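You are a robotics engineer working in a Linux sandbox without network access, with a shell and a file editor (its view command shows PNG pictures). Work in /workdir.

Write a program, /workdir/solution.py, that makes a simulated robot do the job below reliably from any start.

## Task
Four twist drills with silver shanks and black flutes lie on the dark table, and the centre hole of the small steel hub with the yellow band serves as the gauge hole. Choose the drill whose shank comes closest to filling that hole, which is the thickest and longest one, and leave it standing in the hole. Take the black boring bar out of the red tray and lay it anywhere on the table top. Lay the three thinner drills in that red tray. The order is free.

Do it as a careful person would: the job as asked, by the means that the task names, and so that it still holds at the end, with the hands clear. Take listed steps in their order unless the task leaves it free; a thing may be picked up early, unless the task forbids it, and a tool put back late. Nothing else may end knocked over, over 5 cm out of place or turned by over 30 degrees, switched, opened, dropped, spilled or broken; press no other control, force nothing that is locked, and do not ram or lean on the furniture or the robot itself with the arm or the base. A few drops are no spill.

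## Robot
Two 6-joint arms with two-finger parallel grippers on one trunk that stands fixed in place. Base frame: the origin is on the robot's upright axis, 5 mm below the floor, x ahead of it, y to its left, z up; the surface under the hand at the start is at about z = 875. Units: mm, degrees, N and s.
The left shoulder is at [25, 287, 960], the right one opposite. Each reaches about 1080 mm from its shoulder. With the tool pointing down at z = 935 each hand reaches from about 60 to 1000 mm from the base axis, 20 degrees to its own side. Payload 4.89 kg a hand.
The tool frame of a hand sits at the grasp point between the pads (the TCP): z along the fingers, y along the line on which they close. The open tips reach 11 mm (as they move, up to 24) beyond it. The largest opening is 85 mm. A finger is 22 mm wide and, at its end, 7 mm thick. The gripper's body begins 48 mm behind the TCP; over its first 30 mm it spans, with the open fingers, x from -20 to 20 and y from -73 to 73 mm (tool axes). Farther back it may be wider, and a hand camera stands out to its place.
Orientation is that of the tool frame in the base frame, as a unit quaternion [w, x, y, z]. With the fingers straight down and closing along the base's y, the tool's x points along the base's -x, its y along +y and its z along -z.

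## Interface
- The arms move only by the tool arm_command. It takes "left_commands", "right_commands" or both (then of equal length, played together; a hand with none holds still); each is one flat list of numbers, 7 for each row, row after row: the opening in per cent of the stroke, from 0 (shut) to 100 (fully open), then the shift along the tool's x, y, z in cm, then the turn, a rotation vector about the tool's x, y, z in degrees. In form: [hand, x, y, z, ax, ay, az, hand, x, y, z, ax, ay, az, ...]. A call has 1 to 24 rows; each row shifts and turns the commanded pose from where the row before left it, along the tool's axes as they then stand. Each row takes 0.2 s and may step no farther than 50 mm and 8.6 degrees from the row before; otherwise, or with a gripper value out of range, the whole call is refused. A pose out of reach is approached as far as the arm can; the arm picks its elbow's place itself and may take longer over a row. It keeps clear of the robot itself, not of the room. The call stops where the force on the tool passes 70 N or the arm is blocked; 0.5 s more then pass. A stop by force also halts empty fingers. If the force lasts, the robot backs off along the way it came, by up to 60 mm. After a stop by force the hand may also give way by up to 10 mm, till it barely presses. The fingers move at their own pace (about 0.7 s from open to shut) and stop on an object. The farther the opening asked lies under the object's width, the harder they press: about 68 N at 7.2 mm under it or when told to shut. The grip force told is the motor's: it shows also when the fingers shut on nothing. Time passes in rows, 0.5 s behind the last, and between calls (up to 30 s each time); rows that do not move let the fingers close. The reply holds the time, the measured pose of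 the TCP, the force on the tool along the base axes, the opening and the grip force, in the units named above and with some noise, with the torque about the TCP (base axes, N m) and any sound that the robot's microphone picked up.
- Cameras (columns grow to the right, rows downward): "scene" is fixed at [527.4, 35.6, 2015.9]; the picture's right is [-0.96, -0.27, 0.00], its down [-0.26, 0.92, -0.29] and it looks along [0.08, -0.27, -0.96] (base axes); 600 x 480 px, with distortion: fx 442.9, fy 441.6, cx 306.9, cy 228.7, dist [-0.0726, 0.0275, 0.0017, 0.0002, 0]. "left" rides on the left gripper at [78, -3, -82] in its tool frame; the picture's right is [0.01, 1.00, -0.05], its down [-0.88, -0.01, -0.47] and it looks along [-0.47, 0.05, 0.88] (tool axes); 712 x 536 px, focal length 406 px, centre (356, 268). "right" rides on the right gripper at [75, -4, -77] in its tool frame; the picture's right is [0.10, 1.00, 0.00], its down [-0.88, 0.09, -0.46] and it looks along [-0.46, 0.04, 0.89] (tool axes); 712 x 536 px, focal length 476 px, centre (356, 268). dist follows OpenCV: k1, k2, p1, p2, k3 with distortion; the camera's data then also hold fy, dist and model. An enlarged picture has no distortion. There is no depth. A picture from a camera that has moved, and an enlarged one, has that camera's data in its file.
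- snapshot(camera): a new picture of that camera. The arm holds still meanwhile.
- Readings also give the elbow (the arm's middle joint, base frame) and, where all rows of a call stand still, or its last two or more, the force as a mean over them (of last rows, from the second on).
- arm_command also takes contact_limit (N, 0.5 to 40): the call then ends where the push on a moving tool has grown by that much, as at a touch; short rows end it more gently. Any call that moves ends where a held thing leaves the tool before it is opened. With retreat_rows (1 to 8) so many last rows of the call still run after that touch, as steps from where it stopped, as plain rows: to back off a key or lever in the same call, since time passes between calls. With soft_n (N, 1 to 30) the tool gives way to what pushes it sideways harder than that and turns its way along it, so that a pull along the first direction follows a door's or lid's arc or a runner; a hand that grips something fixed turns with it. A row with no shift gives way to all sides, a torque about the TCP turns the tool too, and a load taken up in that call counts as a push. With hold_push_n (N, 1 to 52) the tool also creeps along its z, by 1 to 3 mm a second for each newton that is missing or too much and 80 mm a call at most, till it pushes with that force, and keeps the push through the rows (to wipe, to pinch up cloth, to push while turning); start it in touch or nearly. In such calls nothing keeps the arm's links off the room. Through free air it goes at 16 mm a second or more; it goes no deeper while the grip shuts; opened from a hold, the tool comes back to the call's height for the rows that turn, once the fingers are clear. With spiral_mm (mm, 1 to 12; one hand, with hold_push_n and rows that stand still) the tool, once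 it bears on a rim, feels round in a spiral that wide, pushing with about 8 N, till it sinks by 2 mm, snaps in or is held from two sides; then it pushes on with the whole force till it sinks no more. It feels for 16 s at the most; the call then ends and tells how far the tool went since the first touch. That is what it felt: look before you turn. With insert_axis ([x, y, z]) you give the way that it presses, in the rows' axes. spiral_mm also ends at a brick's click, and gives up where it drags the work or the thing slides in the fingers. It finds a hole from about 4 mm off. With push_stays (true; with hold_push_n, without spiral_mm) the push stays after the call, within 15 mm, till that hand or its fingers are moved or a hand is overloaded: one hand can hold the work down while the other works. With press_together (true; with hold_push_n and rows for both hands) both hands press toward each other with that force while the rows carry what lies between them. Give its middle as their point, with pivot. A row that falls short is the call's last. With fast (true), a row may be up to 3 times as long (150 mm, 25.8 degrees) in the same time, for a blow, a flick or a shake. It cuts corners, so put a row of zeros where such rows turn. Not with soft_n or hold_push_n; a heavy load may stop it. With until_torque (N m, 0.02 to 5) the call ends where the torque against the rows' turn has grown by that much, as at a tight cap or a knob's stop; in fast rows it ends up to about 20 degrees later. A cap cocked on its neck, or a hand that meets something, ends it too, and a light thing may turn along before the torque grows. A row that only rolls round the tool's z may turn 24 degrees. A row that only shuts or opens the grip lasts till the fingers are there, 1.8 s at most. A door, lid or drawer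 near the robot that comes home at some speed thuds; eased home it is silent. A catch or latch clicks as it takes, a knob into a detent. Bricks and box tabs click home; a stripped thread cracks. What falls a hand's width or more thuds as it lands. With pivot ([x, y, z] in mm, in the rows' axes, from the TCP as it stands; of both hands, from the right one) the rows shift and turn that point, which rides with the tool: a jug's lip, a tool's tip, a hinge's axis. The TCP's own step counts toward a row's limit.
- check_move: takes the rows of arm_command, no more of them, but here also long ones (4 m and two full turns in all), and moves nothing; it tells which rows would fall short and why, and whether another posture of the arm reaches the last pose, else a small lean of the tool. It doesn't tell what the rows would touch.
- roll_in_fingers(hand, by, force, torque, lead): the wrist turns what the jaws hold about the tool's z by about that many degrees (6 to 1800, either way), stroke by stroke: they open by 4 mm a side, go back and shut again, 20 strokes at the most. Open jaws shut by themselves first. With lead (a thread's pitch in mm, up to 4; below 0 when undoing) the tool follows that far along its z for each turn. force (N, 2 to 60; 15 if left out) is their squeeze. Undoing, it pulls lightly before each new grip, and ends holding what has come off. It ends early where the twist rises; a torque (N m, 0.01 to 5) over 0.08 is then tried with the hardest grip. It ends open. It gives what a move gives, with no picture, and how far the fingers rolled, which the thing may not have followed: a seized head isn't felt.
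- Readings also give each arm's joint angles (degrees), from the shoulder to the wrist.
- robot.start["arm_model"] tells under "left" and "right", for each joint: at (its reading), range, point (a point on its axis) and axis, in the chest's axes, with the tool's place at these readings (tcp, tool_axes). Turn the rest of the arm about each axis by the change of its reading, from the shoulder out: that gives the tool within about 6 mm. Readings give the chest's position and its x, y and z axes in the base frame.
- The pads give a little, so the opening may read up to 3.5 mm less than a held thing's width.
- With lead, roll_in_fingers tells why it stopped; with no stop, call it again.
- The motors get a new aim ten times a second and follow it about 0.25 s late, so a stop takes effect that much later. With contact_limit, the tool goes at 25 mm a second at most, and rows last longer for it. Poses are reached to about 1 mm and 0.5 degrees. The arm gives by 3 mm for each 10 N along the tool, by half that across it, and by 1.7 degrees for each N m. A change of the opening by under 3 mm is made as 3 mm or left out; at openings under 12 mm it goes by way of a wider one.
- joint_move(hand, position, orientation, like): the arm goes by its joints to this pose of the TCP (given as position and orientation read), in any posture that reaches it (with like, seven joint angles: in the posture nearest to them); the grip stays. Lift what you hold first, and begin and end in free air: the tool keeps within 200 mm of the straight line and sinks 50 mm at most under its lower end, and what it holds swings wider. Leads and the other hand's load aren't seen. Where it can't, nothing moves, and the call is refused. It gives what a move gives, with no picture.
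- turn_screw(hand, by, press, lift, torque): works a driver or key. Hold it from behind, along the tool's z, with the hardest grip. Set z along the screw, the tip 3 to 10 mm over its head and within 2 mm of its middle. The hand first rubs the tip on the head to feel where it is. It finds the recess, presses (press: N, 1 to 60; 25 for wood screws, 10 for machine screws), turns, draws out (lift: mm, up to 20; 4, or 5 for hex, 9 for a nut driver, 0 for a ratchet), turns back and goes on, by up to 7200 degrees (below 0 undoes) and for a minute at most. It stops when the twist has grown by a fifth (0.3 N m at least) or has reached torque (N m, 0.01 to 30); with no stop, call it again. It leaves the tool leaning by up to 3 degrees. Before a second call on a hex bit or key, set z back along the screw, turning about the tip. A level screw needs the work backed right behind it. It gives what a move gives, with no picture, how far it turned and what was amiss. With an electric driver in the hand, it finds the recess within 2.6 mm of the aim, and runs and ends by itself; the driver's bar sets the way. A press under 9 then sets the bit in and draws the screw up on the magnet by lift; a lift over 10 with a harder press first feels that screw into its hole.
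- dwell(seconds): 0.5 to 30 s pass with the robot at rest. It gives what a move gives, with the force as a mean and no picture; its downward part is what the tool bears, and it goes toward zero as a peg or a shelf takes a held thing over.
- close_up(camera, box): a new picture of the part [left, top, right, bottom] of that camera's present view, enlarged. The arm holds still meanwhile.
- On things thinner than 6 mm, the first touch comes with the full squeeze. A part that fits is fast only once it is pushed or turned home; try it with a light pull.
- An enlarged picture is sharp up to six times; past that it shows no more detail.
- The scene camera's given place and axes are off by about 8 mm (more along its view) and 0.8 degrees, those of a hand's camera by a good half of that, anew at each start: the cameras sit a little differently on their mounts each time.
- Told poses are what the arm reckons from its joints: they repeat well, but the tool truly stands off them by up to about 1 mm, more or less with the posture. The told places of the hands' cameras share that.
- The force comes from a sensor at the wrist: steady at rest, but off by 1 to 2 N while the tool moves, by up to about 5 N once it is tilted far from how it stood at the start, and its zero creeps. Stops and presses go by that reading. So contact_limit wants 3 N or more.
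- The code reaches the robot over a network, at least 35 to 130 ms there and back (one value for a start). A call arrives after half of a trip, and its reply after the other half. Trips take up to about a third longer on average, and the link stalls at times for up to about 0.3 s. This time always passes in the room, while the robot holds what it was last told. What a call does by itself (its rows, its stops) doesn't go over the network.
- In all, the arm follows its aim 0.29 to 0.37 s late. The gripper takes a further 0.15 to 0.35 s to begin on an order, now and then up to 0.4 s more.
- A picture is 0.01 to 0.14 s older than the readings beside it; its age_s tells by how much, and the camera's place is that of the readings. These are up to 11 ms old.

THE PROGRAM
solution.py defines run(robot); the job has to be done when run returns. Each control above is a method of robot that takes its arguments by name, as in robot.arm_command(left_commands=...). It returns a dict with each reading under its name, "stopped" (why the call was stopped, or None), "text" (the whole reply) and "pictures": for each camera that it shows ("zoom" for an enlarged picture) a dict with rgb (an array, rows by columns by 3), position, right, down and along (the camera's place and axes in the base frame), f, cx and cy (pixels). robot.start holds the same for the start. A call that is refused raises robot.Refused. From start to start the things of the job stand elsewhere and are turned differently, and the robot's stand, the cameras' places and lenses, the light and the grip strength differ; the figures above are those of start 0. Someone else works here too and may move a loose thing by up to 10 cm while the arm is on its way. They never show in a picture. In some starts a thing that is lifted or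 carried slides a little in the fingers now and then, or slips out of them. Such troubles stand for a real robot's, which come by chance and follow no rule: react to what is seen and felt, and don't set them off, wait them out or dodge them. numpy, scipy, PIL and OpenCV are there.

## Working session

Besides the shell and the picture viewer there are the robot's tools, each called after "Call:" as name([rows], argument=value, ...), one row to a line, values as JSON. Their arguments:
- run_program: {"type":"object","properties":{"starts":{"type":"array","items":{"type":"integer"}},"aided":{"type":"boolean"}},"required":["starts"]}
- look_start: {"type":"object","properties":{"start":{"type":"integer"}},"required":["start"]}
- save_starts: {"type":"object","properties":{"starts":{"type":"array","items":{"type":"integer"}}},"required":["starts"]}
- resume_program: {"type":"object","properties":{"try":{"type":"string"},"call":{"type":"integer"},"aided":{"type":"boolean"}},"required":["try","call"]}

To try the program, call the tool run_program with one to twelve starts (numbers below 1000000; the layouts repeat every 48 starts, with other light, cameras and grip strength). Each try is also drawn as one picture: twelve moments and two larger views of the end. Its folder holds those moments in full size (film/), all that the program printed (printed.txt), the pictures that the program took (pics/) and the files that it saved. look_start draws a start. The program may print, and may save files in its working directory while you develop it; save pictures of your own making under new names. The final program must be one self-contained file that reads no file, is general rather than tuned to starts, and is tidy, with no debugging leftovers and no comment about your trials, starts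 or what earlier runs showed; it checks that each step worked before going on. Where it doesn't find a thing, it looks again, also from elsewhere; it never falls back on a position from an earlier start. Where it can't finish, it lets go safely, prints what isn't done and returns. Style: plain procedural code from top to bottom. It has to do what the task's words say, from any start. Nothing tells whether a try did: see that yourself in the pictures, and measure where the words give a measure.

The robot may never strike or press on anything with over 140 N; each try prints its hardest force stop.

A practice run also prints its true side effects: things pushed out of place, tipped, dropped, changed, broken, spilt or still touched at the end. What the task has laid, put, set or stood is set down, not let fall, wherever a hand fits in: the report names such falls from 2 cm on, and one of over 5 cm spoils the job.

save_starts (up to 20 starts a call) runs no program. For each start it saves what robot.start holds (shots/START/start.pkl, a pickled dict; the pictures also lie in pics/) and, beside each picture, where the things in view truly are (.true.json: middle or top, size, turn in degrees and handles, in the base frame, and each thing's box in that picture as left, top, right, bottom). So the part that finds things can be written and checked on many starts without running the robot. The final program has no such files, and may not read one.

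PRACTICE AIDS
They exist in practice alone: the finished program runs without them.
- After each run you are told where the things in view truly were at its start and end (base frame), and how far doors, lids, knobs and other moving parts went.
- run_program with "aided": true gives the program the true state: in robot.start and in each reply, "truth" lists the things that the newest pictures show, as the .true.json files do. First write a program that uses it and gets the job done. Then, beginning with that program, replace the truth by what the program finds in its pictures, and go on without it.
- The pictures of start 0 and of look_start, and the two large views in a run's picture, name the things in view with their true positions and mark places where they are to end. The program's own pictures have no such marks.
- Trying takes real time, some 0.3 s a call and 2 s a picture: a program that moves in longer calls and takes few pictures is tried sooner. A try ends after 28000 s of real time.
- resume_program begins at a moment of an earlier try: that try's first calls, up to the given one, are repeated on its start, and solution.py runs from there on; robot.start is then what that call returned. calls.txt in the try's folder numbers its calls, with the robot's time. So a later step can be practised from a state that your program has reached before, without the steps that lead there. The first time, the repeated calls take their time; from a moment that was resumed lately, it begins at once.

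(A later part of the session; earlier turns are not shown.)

```bash
cd /workdir/dev && wc -l parts/*.py && cat parts/10_head.py parts/20_geometry.py parts/30_motion.py
```

```text
   58 parts/10_head.py
  335 parts/20_geometry.py
   78 parts/30_motion.py
  133 parts/40_camera.py
   88 parts/45_calib.py
  175 parts/50_find.py
  107 parts/55_look.py
  195 parts/60_grasp.py
  239 parts/70_handle.py
 1408 total
"""Stand the thickest drill in the hub, lay the boring bar on the table and the other drills in the tray.

Everything is reckoned in the cell frame, which is found from the red tray: its origin lies on the
table top under the tray's middle, x runs along the tray, y points at the fence and z up.
Units are mm, degrees and N. The dict `job` carries the robot and all that is known about the cell.
"""
import functools
import itertools

import cv2
import numpy as np
from scipy.optimize import least_squares, linear_sum_assignment
from scipy.sparse.csgraph import dijkstra
from scipy.spatial.transform import Rotation

HANDS = ("right", "left")
UP = np.array([0.0, 0.0, 1.0])
STROKE = 85.0
PAD_HALF = 11.0
PAD_THICKNESS = 7.0
ROUGH_TABLE_Z = 872.0

# The furniture, as boxes (low corner, high corner) about the tray.
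TRAY_HALF = np.array([195.0, 70.0])
TRAY_BOTTOM, TRAY_FLOOR, TRAY_RIM = 81.0, 85.0, 109.0
TABLE = ((-222, -474, -900), (745, 100, 0))
WORK_AREA = np.array([(-250.0, -505.0), (440.0, 80.0)])
SURFACES = np.array([TABLE, ((-195, -70, TRAY_BOTTOM), (195, 70, TRAY_FLOOR))], float)
WALLS = np.array([
    ((-195, -70, TRAY_BOTTOM), (195, -66, TRAY_RIM)),  # tray, front and back
    ((-195, 66, TRAY_BOTTOM), (195, 70, TRAY_RIM)),
    ((-195, -70, TRAY_BOTTOM), (-191, 70, TRAY_RIM)),  # tray, ends
    ((191, -70, TRAY_BOTTOM), (195, 70, TRAY_RIM)),
    ((-207, -42, 101), (-195, 42, TRAY_RIM)),          # tray, handles
    ((195, -42, 101), (207, 42, TRAY_RIM)),
    ((-148, -78, 76), (-128, 75, TRAY_BOTTOM)),        # arms under the tray
    ((112, -78, 76), (148, 75, TRAY_BOTTOM)),
    ((-232, 73, 0), (-190, 106, 770)),                 # fence: post, mesh and top rail
    ((-232, 79, 0), (745, 95, 770)),
    ((-232, 73, 690), (745, 106, 770)),
    ((440, -485, 0), (745, 100, 46)),                  # the table's far end, kept for castings
    ((600, -600, 0), (2000, 2000, 2000)),              # milling machine
], float)
BEAM = np.array([(-70, -540, 700), (170, 540, 805)], float)  # carries the arms; base frame

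# The loose things: length and thickness of each rod, and the round parts' measures.
RODS = {"thin drill": (100.0, 7.0), "second drill": (112.0, 8.7), "third drill": (124.0, 10.8),
        "thick drill": (148.0, 14.7), "boring bar": (192.0, 19.2)}
DRILLS = tuple(RODS)[:4]
GAUGE, BAR = tuple(RODS)[3:]
FLUTE_SPREAD = 1.16  # a drill's greatest width, over its thickness
SILVER_SHARE = (0.385, 0.2)  # of a drill and of the bar; a rod's axis points from silver to black
FLANGE_RADIUS, FLANGE_TOP = 35.0, 10.0
NECK_RADIUS, HUB_TOP = 20.0, 45.0
BORE_RADIUS, BORE_FLOOR = 10.0, 10.0
CASTING_RADIUS, CASTING_BORE, CASTING_TOP = 101.0, 55.3, 45.6  # the largest; they vary


# ---------------------------------------------------------------- geometry and kinematics

def norm(vectors):
    return np.linalg.norm(vectors, axis=-1)


def unit(vectors):
    return vectors / np.maximum(norm(vectors), 1e-9)[..., None]


def dot(a, b):
    return np.sum(a * b, axis=-1)


def wrapped(angle):
    return (angle + 180.0) % 360.0 - 180.0


def level(heading):
    """The level unit vector at a heading."""
    angle = np.radians(heading)
    return np.stack([np.cos(angle), np.sin(angle), np.zeros_like(angle)], axis=-1)


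def heading_of(vector):
    return np.degrees(np.arctan2(vector[..., 1], vector[..., 0]))


def combinations(*choices):
    """All combinations of the choices, as one column for each."""
    return [grid.ravel().astype(float) for grid in np.meshgrid(*choices, indexing="ij")]


def tool_axes(heading, tilt=0.0, roll=0.0):
    """The tool's axes with its camera facing `heading` and its fingers swung that way by `tilt`."""
    angles = np.stack(np.broadcast_arrays(heading, roll, 180.0 - tilt), axis=-1)
    return Rotation.from_euler("ZXY", angles, degrees=True).as_matrix()


def cell_axes(job):
    return np.column_stack([level(job["yaw"]), level(job["yaw"] + 90.0), UP])


def to_cell(job, points):
    return (np.asarray(points, float) - job["origin"]) @ cell_axes(job)


def to_base(job, points):
    return points @ cell_axes(job).T + job["origin"]


def tool_pose(job, hand):
    w, x, y, z = job["reading"][hand + "_orientation"]
    axes = Rotation.from_quat([x, y, z, w]).as_matrix()
    return to_cell(job, job["reading"][hand + "_position"]), cell_axes(job).T @ axes


def joints_now(job, hand):
    return np.delete(np.array(job["reading"][hand + "_joint angles"], float), 2)


def other_hand(hand):
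    return HANDS[1 - HANDS.index(hand)]


def arm_measures(start, hand):
    """Link lengths from the arm's model, and joint ranges that stay off singular postures."""
    model = start["arm_model"][hand]
    point, across = np.array(model["point"]), np.array(model["axis"][1])
    limits = np.delete(np.array(model["range"], float), 2, axis=0) + (4.0, -4.0)
    limits[2], limits[4] = (14.0, 150.0), (25.0, 155.0)
    return {"side": 1.0 if hand == "left" else -1.0, "limits": limits,
            "root": point[0] + start["chest position"],
            "shoulder": (point[1] - point[0]) @ across, "elbow": (point[3] - point[0]) @ across,
            "offset": (point[5] - point[0]) @ across,
            "upper": norm(np.cross(point[3] - point[1], across)), "fore": norm(point[4] - point[3]),
            "wrist": abs((point[6] - point[5]) @ model["axis"][5]),
            "tool": abs((model["tcp"] - point[5]) @ model["axis"][6])}


def forward(job, hand, joints):
    """For rows of joint angles: the TCP, the tool's axes and the links as (from, to, radius)."""
    arm = job["arms"][hand]
    side, q = arm["side"], np.radians(joints)
    swing = -side * joints[:, 0] - job["yaw"]
    ahead, across = level(swing), level(swing + 90.0)
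    pitch = q[:, 1] + q[:, 2] - q[:, 3]
    upper, fore, wrist, down = (np.sin(a)[:, None] * ahead + np.cos(a)[:, None] * UP
                                for a in (q[:, 1], q[:, 1] + q[:, 2], pitch + np.pi / 2, pitch + np.pi))
    root = to_cell(job, arm["root"]) + 0.0 * ahead
    elbow = root + arm["upper"] * upper
    knee = elbow + arm["fore"] * fore
    centre = knee + arm["offset"] * across + arm["wrist"] * wrist
    z = np.sin(q[:, 4:5]) * down - side * np.cos(q[:, 4:5]) * across
    x = -np.cos(q[:, 5:]) * wrist + side * np.sin(q[:, 5:]) * np.cross(z, wrist)
    inward = -side * across
    links = [(root - 110 * UP, root + 10 * UP, 64),
             (root, root + (arm["shoulder"] * across + 15 * inward), 64),
             (root + arm["shoulder"] * across, elbow + arm["shoulder"] * across, 56),
             (elbow + (arm["shoulder"] * across + 15 * inward), elbow + 15 * inward, 64),
             (elbow + arm["elbow"] * across, knee + arm["elbow"] * across, 46),
             (knee - 18 * inward, knee + arm["offset"] * across, 45),
             (centre - (arm["wrist"] + 18) * wrist, centre, 45),
             (centre - 22 * z, centre + 100 * z, 43)]
    return centre + arm["tool"] * z, np.stack([x, np.cross(z, x), z], axis=-1), links


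def inverse(job, hand, tcp, axes):
    """Joint angles (elbow up) for rows of tool poses; NaN where a pose is out of reach."""
    arm = job["arms"][hand]
    side, x, z = arm["side"], axes[..., 0], axes[..., 2]
    centre = np.atleast_2d(tcp - arm["tool"] * z - to_cell(job, arm["root"]))
    with np.errstate(invalid="ignore"):
        swing = heading_of(centre) - np.degrees(np.arcsin(arm["offset"] / norm(centre[:, :2])))
        ahead, across = level(swing), level(swing + 90.0)
        wrist = unit(np.cross(z, across))
        knee = centre - arm["wrist"] * wrist
        out, high = dot(knee, ahead), knee[:, 2]
        bend = np.arccos((out ** 2 + high ** 2 - arm["upper"] ** 2 - arm["fore"] ** 2)
                         / (2 * arm["upper"] * arm["fore"]))
    lean = np.arctan2(out, high) - np.arctan2(arm["fore"] * np.sin(bend),
                                              arm["upper"] + arm["fore"] * np.cos(bend))
    nod = (lean + bend + np.pi - np.arctan2(dot(wrist, ahead), wrist[:, 2])) % (2 * np.pi) - np.pi / 2
    sway = np.arctan2(dot(z, np.cross(across, wrist)), -side * dot(z, across))
    spin = np.arctan2(side * dot(x, np.cross(z, wrist)), -dot(x, wrist))
    rest = np.degrees([lean, bend, nod, sway, spin])
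    return np.column_stack([wrapped(-side * (swing + job["yaw"])), *rest])


def tip_reach(opening):
    """How far the finger tips stand beyond the TCP; they swing on links 57.5 mm long."""
    return np.sqrt(57.5 ** 2 - (opening / 2 - 5.5) ** 2) - 33.0


# ---------------------------------------------------------------- clearance

def finger_balls(opening):
    """Balls (x, y, z, radius) that fill the fingers, in the tool frame; the twelve of the pads first."""
    half, tip = opening / 2, tip_reach(opening)
    balls = [(x, half + 3.5, tip - back, 4.5) for x in (-7, 7) for back in (4.5, 14)]
    balls += [(0, half + 6, tip - back, 7) for back in (14, 26)]
    balls += [(x, half + 3.5, tip - 28, 6) for x in (-6, 6)]
    balls += [(x, half + 7, tip - 46, 8) for x in (-12, 12)]
    balls += [(x, half / 2 + 10, tip - 66, 11) for x in (-9, 9)]
    balls += list(np.linspace((0, half + 25, tip - 51, 9), (0, 57 + 0.08 * opening, -68 - 0.22 * opening, 9), 5))
    return np.array([np.multiply(ball, (1, side, 1, 1)) for ball in balls for side in (1, -1)])


def hand_balls(opening):
    body = [(0, y, -68, 20) for y in (-24, 0, 24)] + [(0, y, -82, 16) for y in (-40, 40)]
    body += [(0, y, -110, 39) for y in (-6, 6)]
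    body += [(-44, y, z, 15) for y in (-12, 12) for z in (-92, -112)]
    camera = [(85, 0, -94, 27), (52, 0, -114, 16)]
    return np.vstack([finger_balls(opening), body, camera])


def rod_ends(name, rod):
    return rod["centre"] + np.outer((-0.5, 0.5), RODS[name][0] * rod["axis"])


def rod_balls(name, rod):
    radius = RODS[name][1] / 2
    ends = rod_ends(name, rod) + np.outer((0.6, -0.6), radius * rod["axis"])
    return np.column_stack([np.linspace(*ends, 13), np.full(13, radius)])


def link_balls(links):
    """Centres (postures, balls, 3) and radii of balls along the links."""
    centres, radii = [], []
    for first, last, radius in links:
        count = int(np.nanmax(norm(last - first)) / radius) + 2
        centres.append(np.linspace(first, last, count, axis=1))
        radii += [radius] * count
    return np.concatenate(centres, axis=1), np.array(radii, float)


def box_distance(points, box):
    gaps = [np.maximum(box[0][k] - points[..., k], points[..., k] - box[1][k]) for k in range(3)]
    return np.sqrt(sum(np.maximum(gap, 0.0) ** 2 for gap in gaps))


def post_distance(points, centre, radius, top):
    aside = np.hypot(points[..., 0] - centre[0], points[..., 1] - centre[1]) - radius
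    return np.hypot(np.maximum(aside, 0.0), np.maximum(points[..., 2] - top, 0.0))


def segment_distance(points, first, last):
    along = last - first
    share = np.clip(dot(points - first, along) / dot(along, along), 0.0, 1.0)
    return norm(points - first - share[..., None] * along)


def things_distance(job, points, ignore=None):
    """The distance from points to the nearest loose thing."""
    gaps = [np.full(points.shape[:-1], 1e3)]
    gaps += [post_distance(points, centre, CASTING_RADIUS, CASTING_TOP) for centre in job["castings"]]
    if job["hub"] is not None and ignore != "hub":
        gaps.append(post_distance(points, job["hub"], FLANGE_RADIUS, FLANGE_TOP))
        gaps.append(post_distance(points, job["hub"], NECK_RADIUS + 2, HUB_TOP))
    gaps += [segment_distance(points, *rod_ends(name, rod)) - RODS[name][1] / 2
             for name, rod in job["rods"].items() if name != ignore]
    return np.min(gaps, axis=0)


def sound_postures(job, hand, joints):
    """Which rows of joint angles are in range and keep the wrist well ahead of the shoulder's axis."""
    arm = job["arms"][hand]
    q = np.radians(joints)
    ahead = (arm["upper"] * np.sin(q[:, 1]) + arm["fore"] * np.sin(q[:, 1] + q[:, 2])
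             + arm["wrist"] * np.cos(q[:, 1] + q[:, 2] - q[:, 3]))
    return np.all((joints >= arm["limits"][:, 0]) & (joints <= arm["limits"][:, 1]), axis=1) & (ahead > 110)


def clearance(job, hand, joints, opening, load=None, landing=False, ignore=None):
    """The room that each posture leaves round the arm, its hand and its load; below 0 if it won't do.

    In `landing`, the pads and the load may meet the table top and the tray's floor.
    """
    room = np.full(len(joints), -99.0)
    sound = sound_postures(job, hand, joints)
    if not sound.any():
        return room
    tcp, axes, links = forward(job, hand, joints[sound])
    balls, lowest = hand_balls(opening), 12
    if load is not None:
        balls, lowest = np.vstack([rod_balls(load["name"], load), balls]), 25
    arm_centres, arm_radii = link_balls(links[2:])
    centres = np.concatenate([tcp[:, None] + balls[:, :3] @ axes.transpose(0, 2, 1), arm_centres], axis=1)
    radii = np.concatenate([balls[:, 3], arm_radii + 6.0])

    gap = np.min([box_distance(centres, box) for box in SURFACES], axis=0)
    if landing:
        gap[:, :lowest] = 1e3
    gap = np.min([gap, things_distance(job, centres, ignore)] + [box_distance(centres, box) for box in WALLS], axis=0)
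    gap -= job["doubt"]

    other = other_hand(hand)
    far_tcp, far_axes, far_links = forward(job, other, job.get("far posture", joints_now(job, other))[None])
    far_links.append((far_tcp - 30 * far_axes[..., 2], far_tcp - 90 * far_axes[..., 2], 95))
    mast = (to_cell(job, [[0, 0, 800]]), to_cell(job, [[0, 0, 2000]]), 50)
    for first, last, radius in far_links + [mast]:
        gap = np.minimum(gap, segment_distance(centres, first[0], last[0]) - radius - 20)
    own = slice(0, len(balls))
    gap[:, own] = np.minimum(gap[:, own], box_distance(to_base(job, centres[:, own]), BEAM) - 15)
    for first, last, radius in links[:3] + links[4:5]:
        near = segment_distance(centres[:, own], first[:, None], last[:, None]) - radius - 12
        gap[:, own] = np.minimum(gap[:, own], near)
    wrist_centres, wrist_radii = link_balls(links[5:])
    wrist_gap = np.min([segment_distance(wrist_centres, first[:, None], last[:, None]) - radius - 12
                        for first, last, radius in links[:3]], axis=0)
    room[sound] = np.minimum(np.min(gap - radii, axis=1), np.min(wrist_gap - wrist_radii, axis=1))
    return room


# ---------------------------------------------------------------- paths

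JOINT_LEVERS = np.array([11.0, 11.0, 8.0, 5.0, 5.0, 2.0])  # rough travel of the hand, mm a degree
DRAWN_IN = (-38.0, 100.0, 62.0, 90.0)  # second to fifth joint, with the hand close to the shoulder


def with_arms_parked(job):
    """The job as it is planned ahead: whichever arm works, the other will have been drawn in."""
    return {**job, "far posture": np.array([-40.0, *DRAWN_IN, 0.0])}


def joint_line(first, last, step):
    return np.linspace(first, last, int(norm((last - first) * JOINT_LEVERS) / step) + 2)


def table_margin(points):
    """How far points lie inside the table's outline."""
    low, high = np.array(TABLE)[:, :2]
    return np.min(np.minimum(points[..., :2] - low, high - points[..., :2]), axis=-1)


def way_points(job, hand, ends):
    """Ever wider sets of postures to pass by: none, up and off the fence, the arm drawn in, and at random."""
    yield ends[:0]
    tcp, axes, _ = forward(job, hand, ends)
    backed = np.vstack([inverse(job, hand, tcp + (0, -back, up), axes)
                        for back, up in ((0, 70), (60, 0), (60, 60), (130, 0), (130, 130), (210, 40))])
    yield backed
    swung = [end + (swing, 0, 0, 0, 0, 0) for end in ends for swing in (-40, -25, -10, 10, 25)]
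    swung += [(swing, *DRAWN_IN, ends[:, 5].mean()) for swing in range(-120, 1, 15)]
    yield np.array(swung)
    for count, spread in ((25, 1.0), (40, 1.6), (80, 2.5)):
        between = ends[0] + np.clip(job["rng"].uniform(-0.5, 1.5, (count, 1)), 0.0, 1.0) * (ends[1] - ends[0])
        tcp, axes, _ = forward(job, hand, between)
        shifted = inverse(job, hand, tcp + job["rng"].normal((0.0, -25.0, 45.0), 40.0 * spread, (count, 3)), axes)
        yield np.vstack([backed, swung, shifted, job["rng"].normal(between, 12.0 * spread)])


def path_room(job, hand, joints, opening):
    """For each posture: its clearance, and how far inside the table's outline it keeps a load."""
    load = job["load"][hand]
    inside = np.full(len(joints), 1e3)
    if load is not None:
        tcp, axes, _ = forward(job, hand, joints)
        inside = table_margin(tcp + axes @ load["centre"])
    return np.column_stack([clearance(job, hand, joints, opening, load), inside])


def passable(job, hand, joints, opening, ends, room_at_ends):
    """Which postures have room enough; near a tight end of the path, less is asked."""
    away = norm((joints[:, None] - ends) * JOINT_LEVERS)
    eased = np.min(room_at_ends - (1.5, 12.0) + 0.06 * away[..., None], axis=1)
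    return np.all(path_room(job, hand, joints, opening) >= np.minimum(eased, (18.0, 60.0)), axis=1)


def plan_path(job, hand, goal, opening):
    """Postures that lead from the present one to `goal` through free air, or None."""
    ends = np.array([np.clip(joints_now(job, hand), *job["arms"][hand]["limits"].T), goal])
    terms = (opening, ends, np.maximum(path_room(job, hand, ends, opening), (-60.0, -1e3)))
    for extra in way_points(job, hand, ends):
        nodes = np.vstack([ends, extra[passable(job, hand, extra, *terms)]])
        cost = norm((nodes[:, None] - nodes) * JOINT_LEVERS) + 60.0
        checked = set()
        for _ in range(400):
            before = dijkstra(cost, indices=1, return_predecessors=True)[1]
            if before[0] < 0:
                break
            route = [0]
            while route[-1] != 1:
                route.append(before[route[-1]])
            for a, b in sorted(set(itertools.pairwise(route)) - checked):
                line = joint_line(nodes[a], nodes[b], 14.0)
                if not all(passable(job, hand, part, *terms).all() for part in (line[::7], line)):
                    cost[a, b] = cost[b, a] = 0.0
                    break
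                checked.add((a, b))
            else:
                return nodes[route]
    return None


# ---------------------------------------------------------------- moving

def send(job, hand, steps, **options):
    """Play steps (a shift in mm and a turn, in the tool's axes); gives why the arm stopped, or None."""
    percent = float(np.clip(100.0 * job["opening"][hand] / STROKE, 0.0, 100.0))
    for part in np.array_split(np.array(steps, float), -(-len(steps) // 24)):
        rows = np.column_stack([np.full(len(part), percent), part[:, :3] / 10.0, part[:, 3:]])
        job["reading"] = job["robot"].arm_command(**{hand + "_commands": rows.ravel().tolist()}, **options)
        if job["reading"]["stopped"]:
            return job["reading"]["stopped"]
    return None


def steps_through(tcp, axes):
    """The steps from each of a row of poses to the next."""
    back = axes[:-1].transpose(0, 2, 1)
    shifts = np.einsum("nij,nj->ni", back, np.diff(tcp, axis=0))
    return np.hstack([shifts, Rotation.from_matrix(back @ axes[1:]).as_rotvec(degrees=True)])


def glide(job, hand, tcp, axes=None, step=15.0, **options):
    """Move the TCP along a straight line, `step` mm a row at most."""
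    here, axes_here = tool_pose(job, hand)
    turn = np.zeros(3) if axes is None else Rotation.from_matrix(axes_here.T @ axes).as_rotvec(degrees=True)
    share = np.linspace(0.0, 1.0, int(max(norm(tcp - here) / step, norm(turn) / 5.0)) + 2)[:, None]
    turned = axes_here @ Rotation.from_rotvec(share * turn, degrees=True).as_matrix()
    return send(job, hand, steps_through(here + share * (tcp - here), turned), **options)


def set_fingers(job, hand, opening):
    """Drive the fingers to an opening; gives the width that they reach."""
    if abs(opening - job["opening"][hand]) > 0.5:
        job["opening"][hand] = opening
        send(job, hand, np.zeros((2, 6)))
    return job["reading"][hand + "_gripper_width"]


def leg_postures(job, hand, first, last, pace):
    """The postures at the ends of the rows of one leg, which starts and ends softly."""
    line = np.linspace(first, last, 80)
    steps = steps_through(*forward(job, hand, line)[:2])
    effort = np.maximum.reduce([norm(steps[:, :3]) / 44.0, norm(steps[:, 3:]) / 7.8,
                                np.abs(np.diff(line, axis=0)).max(axis=1) / 10.0]) / pace
    count = int(effort.sum()) + 4
    speed = np.minimum(np.minimum(np.arange(count), np.arange(count)[::-1]) * 0.4 + 0.2, 1.0)
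    share = np.interp(np.cumsum(speed) / speed.sum() * effort.sum(),
                      np.append(0.0, np.cumsum(effort)), np.linspace(0.0, 1.0, 80))
    return first + share[:, None] * (last - first)


def travel(job, hand, goal):
    """Take the arm to a posture along a planned path; tells whether it got there."""
    for _ in range(3):
        width = max(job["opening"][hand], job["reading"][hand + "_gripper_width"])
        path = plan_path(job, hand, goal, width)
        if path is None:
            return False
        pace = 1.0 if job["load"][hand] is None else 0.8
        postures = np.vstack([leg_postures(job, hand, a, b, pace) for a, b in itertools.pairwise(path)] + [goal])
        tcp, axes, _ = forward(job, hand, postures)
        here, axes_here = tool_pose(job, hand)
        stopped = send(job, hand, steps_through(np.vstack([here, tcp]), np.vstack([axes_here[None], axes])))
        if stopped:
            print(f"The {hand} arm was stopped on its way: {stopped}")
            return False
        if norm(tool_pose(job, hand)[0] - tcp[-1]) < 6.0:
            return True
    return False


def park(job, hand):
    """Draw an arm in, out of the other's way."""
    if norm(joints_now(job, hand)[1:5] - DRAWN_IN) < 3.0:
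        return True
    goals = np.array([(swing, *DRAWN_IN, 0.0) for swing in (-40.0, -20.0, -105.0, 0.0)])
    return any(travel(job, hand, goal) for goal in goals[clearance(job, hand, goals, STROKE) > 25.0])
```

```bash
cd /workdir/dev && cat parts/40_camera.py parts/45_calib.py
```

```text
# ---------------------------------------------------------------- cameras

def shoot(job, hand, box=None):
    """A new picture by a hand's camera, with a mask of what the hand itself doesn't hide."""
    robot = job["robot"]
    reply = robot.snapshot(camera=hand) if box is None else robot.close_up(camera=hand, box=box)
    shot = dict(reply["pictures"][hand if box is None else "zoom"], camera=hand)
    tcp, axes = tool_pose(job, hand)
    balls = finger_balls(job["reading"][hand + "_gripper_width"])
    shot["fingers"] = np.column_stack([to_base(job, tcp + balls[:, :3] @ axes.T), balls[:, 3]])
    return shot


def camera_pose(shot, mount):
    """A camera's place and axes in the base frame, corrected for how it truly sits on its mount."""
    told = Rotation.from_matrix(np.column_stack([shot["right"], shot["down"], shot["along"]]))
    return shot["position"] + told.apply(mount[:3]), (told * Rotation.from_rotvec(mount[3:], degrees=True)).as_matrix()


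def eye_of(job, shot):
    place, axes = camera_pose(shot, job["mount"][shot["camera"]])
    return to_cell(job, place), cell_axes(job).T @ axes


def project(job, shot, points):
    """The pixels at which points of the cell show; far outside the picture if they are out of view."""
    eye, axes = eye_of(job, shot)
    seen = (points - eye) @ axes
    depth = np.maximum(seen[..., 2], 1.0)
    x, y = seen[..., 0] / depth, seen[..., 1] / depth
    if "dist" in shot:
        k1, k2, p1, p2, k3 = shot["dist"]
        r2 = np.minimum(x * x + y * y, 2.0)
        grow = 1.0 + r2 * (k1 + r2 * (k2 + r2 * k3)) + 2 * (p1 * np.clip(y, -2, 2) + p2 * np.clip(x, -2, 2))
        x, y = x * grow + p2 * r2, y * grow + p1 * r2
    return np.stack([shot["cx"] - 0.5 + shot["f"] * x, shot["cy"] - 0.5 + shot.get("fy", shot["f"]) * y], axis=-1)


def sample(image, pixels):
    pixels = np.clip(pixels, -9, 9999).astype(np.float32)
    flat = pixels.reshape(-1, pixels.shape[-2], 2)
    return cv2.remap(image, flat, None, cv2.INTER_LINEAR).reshape(pixels.shape[:-1] + image.shape[2:])


def plane_grid(low, high, height, cell):
    """Points of a level plane, `cell` mm apart; columns run along x and rows along y."""
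    x, y = np.meshgrid(np.arange(low[0], high[0], cell), np.arange(low[1], high[1], cell))
    return np.stack([x, y, np.full(x.shape, height)], axis=-1).astype(float)


def blur(image, sigma):
    return cv2.GaussianBlur(image, (0, 0), sigma)


def paint_hull(job, shot, canvas, points, value):
    """Fill the outline in which a convex body, given by points on it, shows."""
    eye, axes = eye_of(job, shot)
    points = points[(points - eye) @ axes[:, 2] > 15.0]
    if len(points) > 2:
        hull = cv2.convexHull(np.round(16 * project(job, shot, points)).astype(np.int32))
        cv2.fillConvexPoly(canvas, hull, value, shift=4)


def box_points(low, high):
    return np.column_stack(combinations(*(np.linspace(a, b, n) for a, b, n in zip(low, high, (9, 3, 2)))))


def open_view(job, shot, past_tray=True):
    """A mask of the pixels that aren't hidden by the fingers, nor by the tray if looking past it."""
    mask = np.ones(shot["rgb"].shape[:2], np.float32)
    balls = shot.get("fingers", np.zeros((0, 4)))
    for finger in (balls[::2], balls[1::2]):
        for part in (finger[:10], finger[8:]):
            corners = part[:, None, :3] + (part[:, None, 3:] + 1.5) * unit(box_points((-1, -1, -1), (1, 1, 1)))
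            paint_hull(job, shot, mask, to_cell(job, corners.reshape(-1, 3)), 0.0)
    if past_tray:
        paint_hull(job, shot, mask, box_points((-197, -72, TRAY_BOTTOM - 1), (197, 72, TRAY_RIM)), 0.0)
        for low, high in WALLS[4:8]:
            paint_hull(job, shot, mask, box_points(low - 2, high + 2), 0.0)
    return mask


def log_colours(shot):
    """The picture's logarithm, in which contrasts don't depend on the light."""
    if "log" not in shot:
        shot["log"] = blur(np.log(shot["rgb"] + np.float32(7.0)), 0.6)
    return shot["log"]


def aim_camera(job, hand, target, heading, pitch, distance, freedom=1.0):
    """A posture from which a hand's camera looks at a point, as nearly as wished as can be; or None."""
    wishes = np.column_stack(combinations((0, -70, 70, -140, 140), (0, -70, 70, -140), np.arange(-180, 180, 30),
                                          (0, -15, 15, 30), (0, -60)))
    cost = np.abs(wishes) @ (1 / 40, 1 / 40, 1 / (30 * freedom), 1 / 15, 1 / 60)
    eye, along = job["eye"][hand]
    for batch in np.array_split(wishes[np.argsort(cost)], 16):
        axes = tool_axes(heading + batch[:, 2], pitch + batch[:, 3] + np.degrees(np.arcsin(along[0])))
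        sight = eye + (distance + batch[:, 4:]) * along
        tcp = target + batch[:, :3] * (1, 1, 0) - np.einsum("nij,nj->ni", axes, sight)
        joints = inverse(job, hand, tcp, axes)
        free = clearance(job, hand, joints, STROKE) > 20.0
        if free.any():
            return joints[free.argmax()]
    return None


# ---------------------------------------------------------------- finding the cell

def redness(rgb):
    """How red each pixel is, from 0 to 1, whatever the picture's colour cast."""
    red, green, blue = np.moveaxis(np.log(rgb.astype(np.float32) + 14.0), -1, 0)
    over_green, over_blue = (d - np.percentile(d, 30) for d in (red - green, red - blue))
    return np.clip((np.minimum(over_green, over_blue) - 0.12) / 0.14, 0.0, 1.0)


def locate_tray(job, shots):
    """Set the cell frame roughly, by the best fit of the tray's outline to what is red."""
    job.update(origin=np.array([0.0, 0.0, ROUGH_TABLE_Z]), yaw=0.0)
    grid = plane_grid((0, -1000), (1400, 1100), TRAY_RIM, 5.0)
    red = np.max([sample(redness(shot["rgb"]), project(job, shot, grid)) for shot in shots], axis=0)
    near = plane_grid((-250, -250), (251, 251), 0.0, 5.0)
    fits = []
    for yaw in np.arange(0.0, 180.0, 1.5):
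        outside = np.maximum(abs(near @ level(yaw)) - TRAY_HALF[0], abs(near @ level(yaw + 90)) - TRAY_HALF[1])
        kernel = np.clip(-outside / 5, -1, 1) * (outside < 25) / np.sum(outside < 0)
        _, score, _, (column, row) = cv2.minMaxLoc(cv2.filter2D(red, -1, kernel.astype(np.float32)))
        fits.append((score, yaw, row, column))
    score, yaw, row, column = max(fits)
    origin = np.append(grid[row, column, :2], ROUGH_TABLE_Z)
    job.update(origin=origin, yaw=yaw if origin @ level(yaw + 90) > 0 else yaw - 180.0)
    return score > 0.45


def table_texture(job, shot, grid):
    """The table's fine markings as seen from straight above, and where they can be trusted."""
    pixels = project(job, shot, grid)
    log = sample(log_colours(shot), pixels).mean(axis=2)
    steep = unit(eye_of(job, shot)[0] - grid)[..., 2] > 0.45
    seen = (sample(open_view(job, shot), pixels) > 0.99) & steep
    return blur(log, 0.9) - blur(log, 5.0), cv2.erode(seen.astype(np.uint8), np.ones((41, 41), np.uint8), borderValue=0)


def matching_marks(first, second, reach, half=17):
    """Pairs of places (column, row) at which two top views show the same marking."""
    (image, mask), (other, other_mask) = first, second
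    corners = cv2.goodFeaturesToTrack(image, 90, 0.01, 22, mask=mask & other_mask, blockSize=15)
    other = np.pad(other, reach)
    pairs = []
    for x, y in [] if corners is None else corners[:, 0].astype(int):
        patch = image[y - half:y + half + 1, x - half:x + half + 1]
        area = other[y - half:y + half + 1 + 2 * reach, x - half:x + half + 1 + 2 * reach]
        fit = cv2.matchTemplate(area, patch, cv2.TM_CCOEFF_NORMED)
        _, best, _, (i, j) = cv2.minMaxLoc(fit)
        if best > 0.65 and 0 < min(i, j) and max(i, j) < 2 * reach:
            fine = [(b - a) / (2 * (2 * best - a - b) + 1e-9) for a, b in (fit[j, [i - 1, i + 1]], fit[[j - 1, j + 1], i])]
            pairs.append(((x, y), (x + i - reach + fine[0], y + j - reach + fine[1])))
    return np.array(pairs, float).reshape(-1, 2, 2)


def mark_misfits(unknowns, sightings):
    """How far apart the two sightings of each marking fall on the table, and the pull of the told mounts."""
    misfits = [unknowns[1:] / np.tile([8.0, 8.0, 8.0, 0.8, 0.8, 0.8], 2) * 0.3]
    for pair in sightings:
        spots = []
        for shot, rays in pair:
            eye, axes = camera_pose(shot, unknowns[1:].reshape(2, 6)[HANDS.index(shot["camera"])])
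            rays = rays @ axes.T
            spots.append(eye[:2] + rays[:, :2] * (unknowns[0] - eye[2]) / rays[:, 2:])
        misfits.append((spots[0] - spots[1]).ravel())
    return np.concatenate(misfits)


def calibrate(job, shots):
    """Find the table's height and the hand cameras' true mounts, at which all views of the table agree."""
    low = np.array([-260.0, -520.0, 0.0])
    grid = plane_grid(low, (420, -40), 0.0, 1.0)
    for reach, scales in ((48, (8.0, 3.0, 1.0)), (6, (0.5,))):
        textures = [table_texture(job, shot, grid) for shot in shots]
        sightings = []
        for a, b in itertools.combinations(range(len(shots)), 2):
            marks = low + np.pad(matching_marks(textures[a], textures[b], reach), ((0, 0), (0, 0), (0, 1)))
            eyes = eye_of(job, shots[a]), eye_of(job, shots[b])
            sightings.append([(shots[k], (marks[:, n] - eye) @ axes) for n, k, (eye, axes) in zip((0, 1), (a, b), eyes)])
        unknowns = np.concatenate([job["origin"][2:], *(job["mount"][hand] for hand in HANDS)])
        for scale in scales:
            fit = least_squares(mark_misfits, unknowns, loss="cauchy", f_scale=scale, x_scale="jac", args=(sightings,))
            unknowns = fit.x
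        if np.sum(norm(fit.fun[12:].reshape(-1, 2)) < 1.5) < 40:
            return False
        job["origin"] = np.append(job["origin"][:2], unknowns[0])
        job["mount"].update(zip(HANDS, unknowns[1:].reshape(2, 6)))
        job["fit"] = fit  #DEV
    return True


def tray_contrast(job, shots, images, shift):
    """How sharply the red ends at the tray's outline, were the cell shifted by (x, y, turn)."""
    moved = dict(job, origin=to_base(job, shift * (1, 1, 0)), yaw=job["yaw"] + shift[2])
    body = np.append(-TRAY_HALF, TRAY_BOTTOM), np.append(TRAY_HALF, TRAY_RIM)
    total = 0.0
    for shot, image in zip(shots, images):
        outline = np.zeros(image.shape, np.uint8)
        for low, high in (body, WALLS[4], WALLS[5]):
            paint_hull(moved, shot, outline, box_points(low, high), 1)
        total += cv2.mean(image, outline)[0] * cv2.countNonZero(outline)
    return total


def fit_tray(job, shots):
    """Settle the cell frame on the tray's outline in calibrated views."""
    excess = [np.sqrt(redness(shot["rgb"]) * np.maximum(shot["rgb"].astype(np.float32) @ np.float32([1, -1, 0]), 0))
              for shot in shots]
    masks = [open_view(job, shot, past_tray=False) for shot in shots]
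    for sigma, spans in ((25.0, (130, 60, 6)), (25.0, (40, 20, 4)), (10.0, (12, 8, 2)), (5.0, (4, 4, 0.8)), (5.0, (2, 2, 0.4))):
        images = [mask * (red - blur(red * mask, sigma) / (blur(mask, sigma) + 1e-6)) for red, mask in zip(excess, masks)]
        for axis in (1, 2, 0):
            shifts = np.outer(np.linspace(-1.0, 1.0, 15) * spans[axis], np.eye(3)[axis])
            best = max(shifts, key=lambda shift: tray_contrast(job, shots, images, shift) - 1e-3 * norm(shift))
            job.update(origin=to_base(job, best * (1, 1, 0)), yaw=job["yaw"] + best[2])
```

```bash
cd /workdir/dev && cat parts/50_find.py parts/55_look.py
```

```text
# ---------------------------------------------------------------- finding the loose things

ROD_SEEN = 0.42  # the score from which on a rod counts as seen


def view_weight(job, shot, grid, mask):
    """How finely a picture shows each point of a plane, as pixels to the square mm."""
    ray = eye_of(job, shot)[0] - grid
    fineness = np.clip(shot["f"] ** 2 * ray[..., 2] / norm(ray) ** 3, 0.0, 4.0)
    return (fineness * (sample(mask, project(job, shot, grid)) > 0.99)).astype(np.float32)


def ring_scores(job, shots, low, high, cell, height, radii):
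    """For each radius, a map of how well the edges at a height run along a circle round each point."""
    grid = plane_grid(low, high, height, cell)
    edges, weights = 0.0, 0.1
    for shot in shots:
        top = blur(sample(log_colours(shot), project(job, shot, grid)).mean(axis=2), 0.6)
        dy, dx = np.gradient(top)
        weight = cv2.erode(view_weight(job, shot, grid, open_view(job, shot)), np.ones((5, 5), np.uint8))
        edges = edges + weight * np.stack([dx * dx - dy * dy, 2 * dx * dy]) / (dx * dx + dy * dy + 0.05 ** 2)
        weights = weights + weight
    scores = []
    for radius in radii:
        reach = cell * (radius // cell + 3)
        near = plane_grid((-reach, -reach), (reach + 0.1, reach + 0.1), 0.0, cell)
        ring = np.exp(-((norm(near) - radius) / cell) ** 2)
        twice = level(2 * heading_of(near)) * (ring / ring.sum())[..., None]
        scores.append(sum(cv2.filter2D(edges[k] / weights, -1, twice[..., k], borderType=cv2.BORDER_CONSTANT)
                          for k in (0, 1)))
    return scores


def peak(score, low, cell):
    """A map's highest value and the point of the table at which it lies."""
    _, best, _, spot = cv2.minMaxLoc(score)
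    return best, np.append(np.add(low[:2], np.multiply(spot, cell)), 0.0)


def find_castings(job, shots):
    low, high, cell = (-240, -560), (760, 100), 3.0
    score = np.max([np.mean(ring_scores(job, shots, low, high, cell, size * CASTING_TOP,
                                        (size * CASTING_RADIUS, size * CASTING_BORE)), axis=0)
                    for size in np.linspace(0.86, 1.0, 5)], axis=0)
    found = []
    while score.max() > 0.21:
        found.append(peak(score, low, cell)[1])
        score[norm(plane_grid(low, high, 0.0, cell) - found[-1]) < 1.6 * CASTING_RADIUS] = 0.0
    return found


def find_hub(job, shots):
    """The middle of the hub's foot, or None if it isn't to be seen."""
    low, high = WORK_AREA
    for cell, needed in ((2.0, 0.38), (0.5, 0.25)):
        flange, = ring_scores(job, shots, low, high, cell, FLANGE_TOP, (FLANGE_RADIUS,))
        neck, bore = ring_scores(job, shots, low, high, cell, HUB_TOP, (NECK_RADIUS, BORE_RADIUS + 1.0))
        best, centre = peak((flange + neck + bore) / 3, low, cell)
        if best < needed:
            return None
        low, high = centre - 45.0, centre + 45.0
    return centre


def post_points(centre, radius, top):
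    rim = centre + radius * level(np.arange(0.0, 360.0, 15.0))
    return np.vstack([rim, rim + top * UP])


def rod_weight(job, shot, grid, floor):
    """How finely a picture would show a rod at each point over the table (floor 0) or in the tray."""
    mask = open_view(job, shot, past_tray=not floor)
    if floor:
        bodies = [box_points(low, high) for low, high in WALLS[:4]]
        inside = np.all(abs(grid[..., :2]) < TRAY_HALF - 3, axis=-1)
    else:
        bodies = [post_points(centre, CASTING_RADIUS - 4, CASTING_TOP) for centre in job["castings"]]
        if job["hub"] is not None:
            bodies += [post_points(job["hub"], FLANGE_RADIUS + 1, FLANGE_TOP),
                       post_points(job["hub"], NECK_RADIUS + 2, HUB_TOP)]
        inside = (table_margin(grid) > 0.0) & (grid[..., 1] < 60.0)
    for body in bodies:
        paint_hull(job, shot, mask, body, 0.0)
    steep = unit(eye_of(job, shot)[0] - grid)[..., 2] > (0.4 if floor else 0.2)
    return view_weight(job, shot, grid, mask) * (inside & steep)


def off_median(values, seen, span, cell):
    """How far the values of a top view, which range over a span, lie off their median round about."""
    fill = blur(values * seen, 15 / cell) / (blur(seen, 15 / cell) + 1e-9)
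    levels = np.interp(np.where(seen > 0, values, fill), span, (0.5, 255.5)).astype(np.uint8)
    return values - np.interp(cv2.medianBlur(levels, 2 * int(30 / cell) + 1), (0, 255), span)


def contrast_maps(job, shots, grid, cell, floor):
    """Top views of where the pictures are blacker (darker or less red), and brighter, than round about."""
    maps, weights = np.zeros((2,) + grid.shape[:2]), 0.02
    for shot in shots:
        weight = rod_weight(job, shot, grid, floor)
        if weight.any():
            seen = (weight > 0).astype(np.float32)
            red, green, _ = cv2.split(sample(log_colours(shot), project(job, shot, grid)))
            lighter, redder = off_median(green, seen, (1.9, 5.6), cell), off_median(red - green, seen, (-0.4, 1.6), cell)
            maps += weight * np.clip([-lighter / 0.65 - redder / 0.14, lighter / 0.5], 0.0, 1.0)
            weights = weights + weight
    return (maps / weights).astype(np.float32)


@functools.lru_cache(maxsize=None)
def rod_kernels(name, heading, cell):
    """Weights that answer to a rod's black part and to its silver part, each against what lies round it."""
    length, thickness = RODS[name]
    reach = cell * ((abs(level(heading)) * length / 2 + 26) // cell)
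    near = plane_grid(-reach, reach + 0.1, 0.0, cell)
    along, aside = near @ level(heading) + length / 2, abs(near @ level(heading + 90.0)) - thickness / 2
    joint = SILVER_SHARE[name == BAR] * length

    def patch(first, last, inner=-99.0, outer=0.0):
        depth = np.minimum(np.minimum(along - first, last - along), np.minimum(aside - inner, outer - aside))
        cover = np.clip(depth / cell + 0.5, 0.0, 1.0).astype(np.float32)
        return cover / cover.sum()

    black = (0.75 * patch(joint, length) + 0.25 * patch(length - 12, length - 1)
             - 0.75 * patch(joint, length, 5, 12) - 0.25 * patch(length + 3, length + 14))
    silver = (0.7 * patch(0, joint, outer=-0.5) + 0.15 * patch(0, 8) + 0.15 * patch(joint - 8, joint)
              - 0.5 * patch(0, joint, 1.5, 5) - 0.25 * patch(-12, -3) - 0.25 * patch(joint + 1, joint + 10))
    return black, silver


def best_rod(maps, name, headings, cell):
    """Where a rod fits contrast maps best: the score, the heading, and the row and column."""
    scores = []
    for heading in headings:
        black, silver = (cv2.filter2D(image, -1, kernel, borderType=cv2.BORDER_CONSTANT)
                         for image, kernel in zip((maps[0], maps[1] - 0.5 * maps[0]), rod_kernels(name, heading, cell)))
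        scores.append(np.maximum(black, 0.0) * np.maximum(silver + 0.25 * black, 0.0))
    turn, row, column = np.unravel_index(np.argmax(scores), np.shape(scores))
    return np.sqrt(scores[turn][row, column]), headings[turn], (row, column)


def without_rods(maps, grid, rods):
    """Contrast maps from which rods, given as (name, rod), are wiped out."""
    for name, rod in rods:
        maps = maps * (segment_distance(grid, *rod_ends(name, rod)) > RODS[name][1] / 2 + 7.0)
    return maps


def fit_rod(job, shots, name, rod, floor, others):
    """The lying rod that fits best near a rough one, with its score."""
    length, thickness = RODS[name]
    heading = heading_of(rod["axis"])
    near = plane_grid((-length / 2 - 32, -36), (length / 2 + 32, 36), 0.0, 1.0)
    grid = np.append(rod["centre"][:2], floor + thickness / 2) + near[..., :2] @ level(heading + np.array([0, 90]))
    maps = without_rods(contrast_maps(job, shots, grid, 1.0, floor), grid, others)
    score, turn, spot = best_rod(maps, name, np.arange(-10.0, 11.0), 1.0)
    return {"centre": grid[spot], "axis": level(heading + turn), "score": score * (thickness / 10) ** 0.12}


def find_rods(job, shots, names, floor):
    """Those of the named rods that show on the table (floor 0) or in the tray, beside the known ones."""
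    grid = plane_grid(*((-TRAY_HALF, TRAY_HALF) if floor else WORK_AREA), floor + 5.0, 2.0)
    maps = contrast_maps(job, shots, grid, 2.0, floor)
    fits, others = [], list(job["rods"].items())
    for _ in range(len(names) + 1):
        maps = without_rods(maps, grid, others)
        _, heading, spot = max(best_rod(maps, name, np.arange(0.0, 360.0, 6.0), 2.0) for name in names[::-2])
        rough = {"centre": grid[spot], "axis": level(heading)}
        fits.append([fit_rod(job, shots, name, rough, floor, others) for name in names])
        others.append(max(zip(names, fits[-1]), key=lambda fit: fit[1]["score"]))
    job["dbg"] = fits  #DEV
    scores = np.array([[rod["score"] for rod in rods] for rods in fits])
    pairs = zip(*linear_sum_assignment(scores * (scores > ROD_SEEN), maximize=True))
    return {names[n]: fits[k][n] for k, n in pairs if scores[k, n] > ROD_SEEN}


# ---------------------------------------------------------------- looking round

# Views that cover the table, the space under the tray and the tray: target, heading, pitch, distance.
VIEWS = (((-80, -340, 0), 30, 12, 350), ((40, -230, 0), 0, 38, 330), ((-110, -120, 0), 90, 48, 340),
         ((-20, -10, 85), 90, 25, 290), ((110, -120, 0), 90, 48, 340), ((190, -330, 0), 135, 12, 350))


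def look_round(job, hand, stray=0.0):
    """Pictures of the whole work area by one hand; `stray` shifts the viewpoints at random."""
    shots = []
    for target, heading, pitch, distance in VIEWS:
        shift = job["rng"].uniform(-stray, stray, 3)
        posture = aim_camera(job, hand, target + shift * (1, 0.5, 0), heading + shift[2] / 2, pitch, distance)
        if posture is not None and travel(job, hand, posture):
            set_fingers(job, hand, STROKE)
            shots.append(shoot(job, hand))
    return shots


def floor_under(rod):
    return TRAY_FLOOR if rod["centre"][2] > TRAY_FLOOR else 0.0


def in_sight(job, shots, name, rod):
    """Whether the pictures would show nearly all of a lying rod."""
    points = rod_balls(name, rod)[None, :, :3]
    return np.mean(sum(rod_weight(job, shot, points, floor_under(rod)) for shot in shots) > 0.2) > 0.8


def check_rod(job, shots, name):
    """Bring a known rod's place up to date, or forget it if the pictures show that it isn't there."""
    rod = job["rods"][name]
    if in_sight(job, shots, name, rod):
        del job["rods"][name]
        seen = fit_rod(job, shots, name, rod, floor_under(rod), job["rods"].items())
        note(job, "check", name, seen, rod)  #DEV
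        if seen["score"] > ROD_SEEN:
            job["rods"][name] = seen


def stands_in_hub(job, shot):
    """Whether a picture shows a drill over the bore whose flutes begin where they would with the shank home."""
    towards = unit((eye_of(job, shot)[0] - job["hub"]) * (1, 1, 0))
    heights = np.arange(HUB_TOP + 2.0, 100.0)
    front = job["hub"] + 6.0 * towards + np.outer(np.arange(-5, 6), np.cross(UP, towards))
    profile = sample(log_colours(shot), project(job, shot, front + heights[:, None, None] * UP)).mean(axis=(1, 2))
    drops = [profile[k - 4:k].mean() + profile[:k].mean() - 2 * profile[k + 1:k + 16].mean() for k in range(5, 40)]
    joint = heights[5 + np.argmax(drops)] - BORE_FLOOR
    note(job, "standing", max(drops), joint)  #DEV
    return max(drops) > 0.7 and abs(joint - SILVER_SHARE[0] * RODS[GAUGE][0]) < 6.0


def missing_rods(job):
    return tuple(name for name in RODS if name not in job["rods"])


def seek_rods(job, shots):
    """Enter those of the missing rods that the pictures show."""
    for kinds, floors in (((BAR,), (TRAY_FLOOR, 0.0)), (DRILLS, (0.0, TRAY_FLOOR))):
        for floor in floors:
            names = tuple(name for name in missing_rods(job) if name in kinds)
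            if names:
                job["rods"].update(find_rods(job, shots, names, floor))
                note(job, "seek", names, floor, np.array([[r["score"] for r in x] for x in job["dbg"]]))  #DEV


def take_stock(job, shots):
    """Bring all that is known of the loose things up to date from pictures of the whole work area."""
    job["castings"] = find_castings(job, shots) or job["castings"]
    job["hub"] = find_hub(job, shots)
    for name in [name for name, rod in job["rods"].items() if rod["axis"][2] == 0.0]:
        check_rod(job, shots, name)
    seek_rods(job, shots)
    note(job, "stock", job["castings"], job["hub"], job["rods"])  #DEV


def find_cell(job):
    """Find the tray, and with it the table and the fence; then calibrate the hands' cameras and take stock."""
    if not locate_tray(job, [dict(job["robot"].start["pictures"]["scene"], camera="scene")]):
        return False
    shots, calibrated = [], False
    for hand in HANDS:
        if shots:
            park(job, other_hand(hand))
        shots += look_round(job, hand)
        calibrated = calibrate(job, shots)
        if calibrated:
            fit_tray(job, shots)
            job["doubt"] = 0.0
    if calibrated:
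        take_stock(job, shots)
    return calibrated


def search(job):
    """Look round anew, with one hand and if need be with the other, till all things are found."""
    shots = []
    for hand in (job["hand"], other_hand(job["hand"])):
        park(job, other_hand(hand))
        job["hand"] = hand
        shots += look_round(job, hand, stray=50.0)
        if shots:
            take_stock(job, shots)
        if job["hub"] is not None and not missing_rods(job):
            return
```

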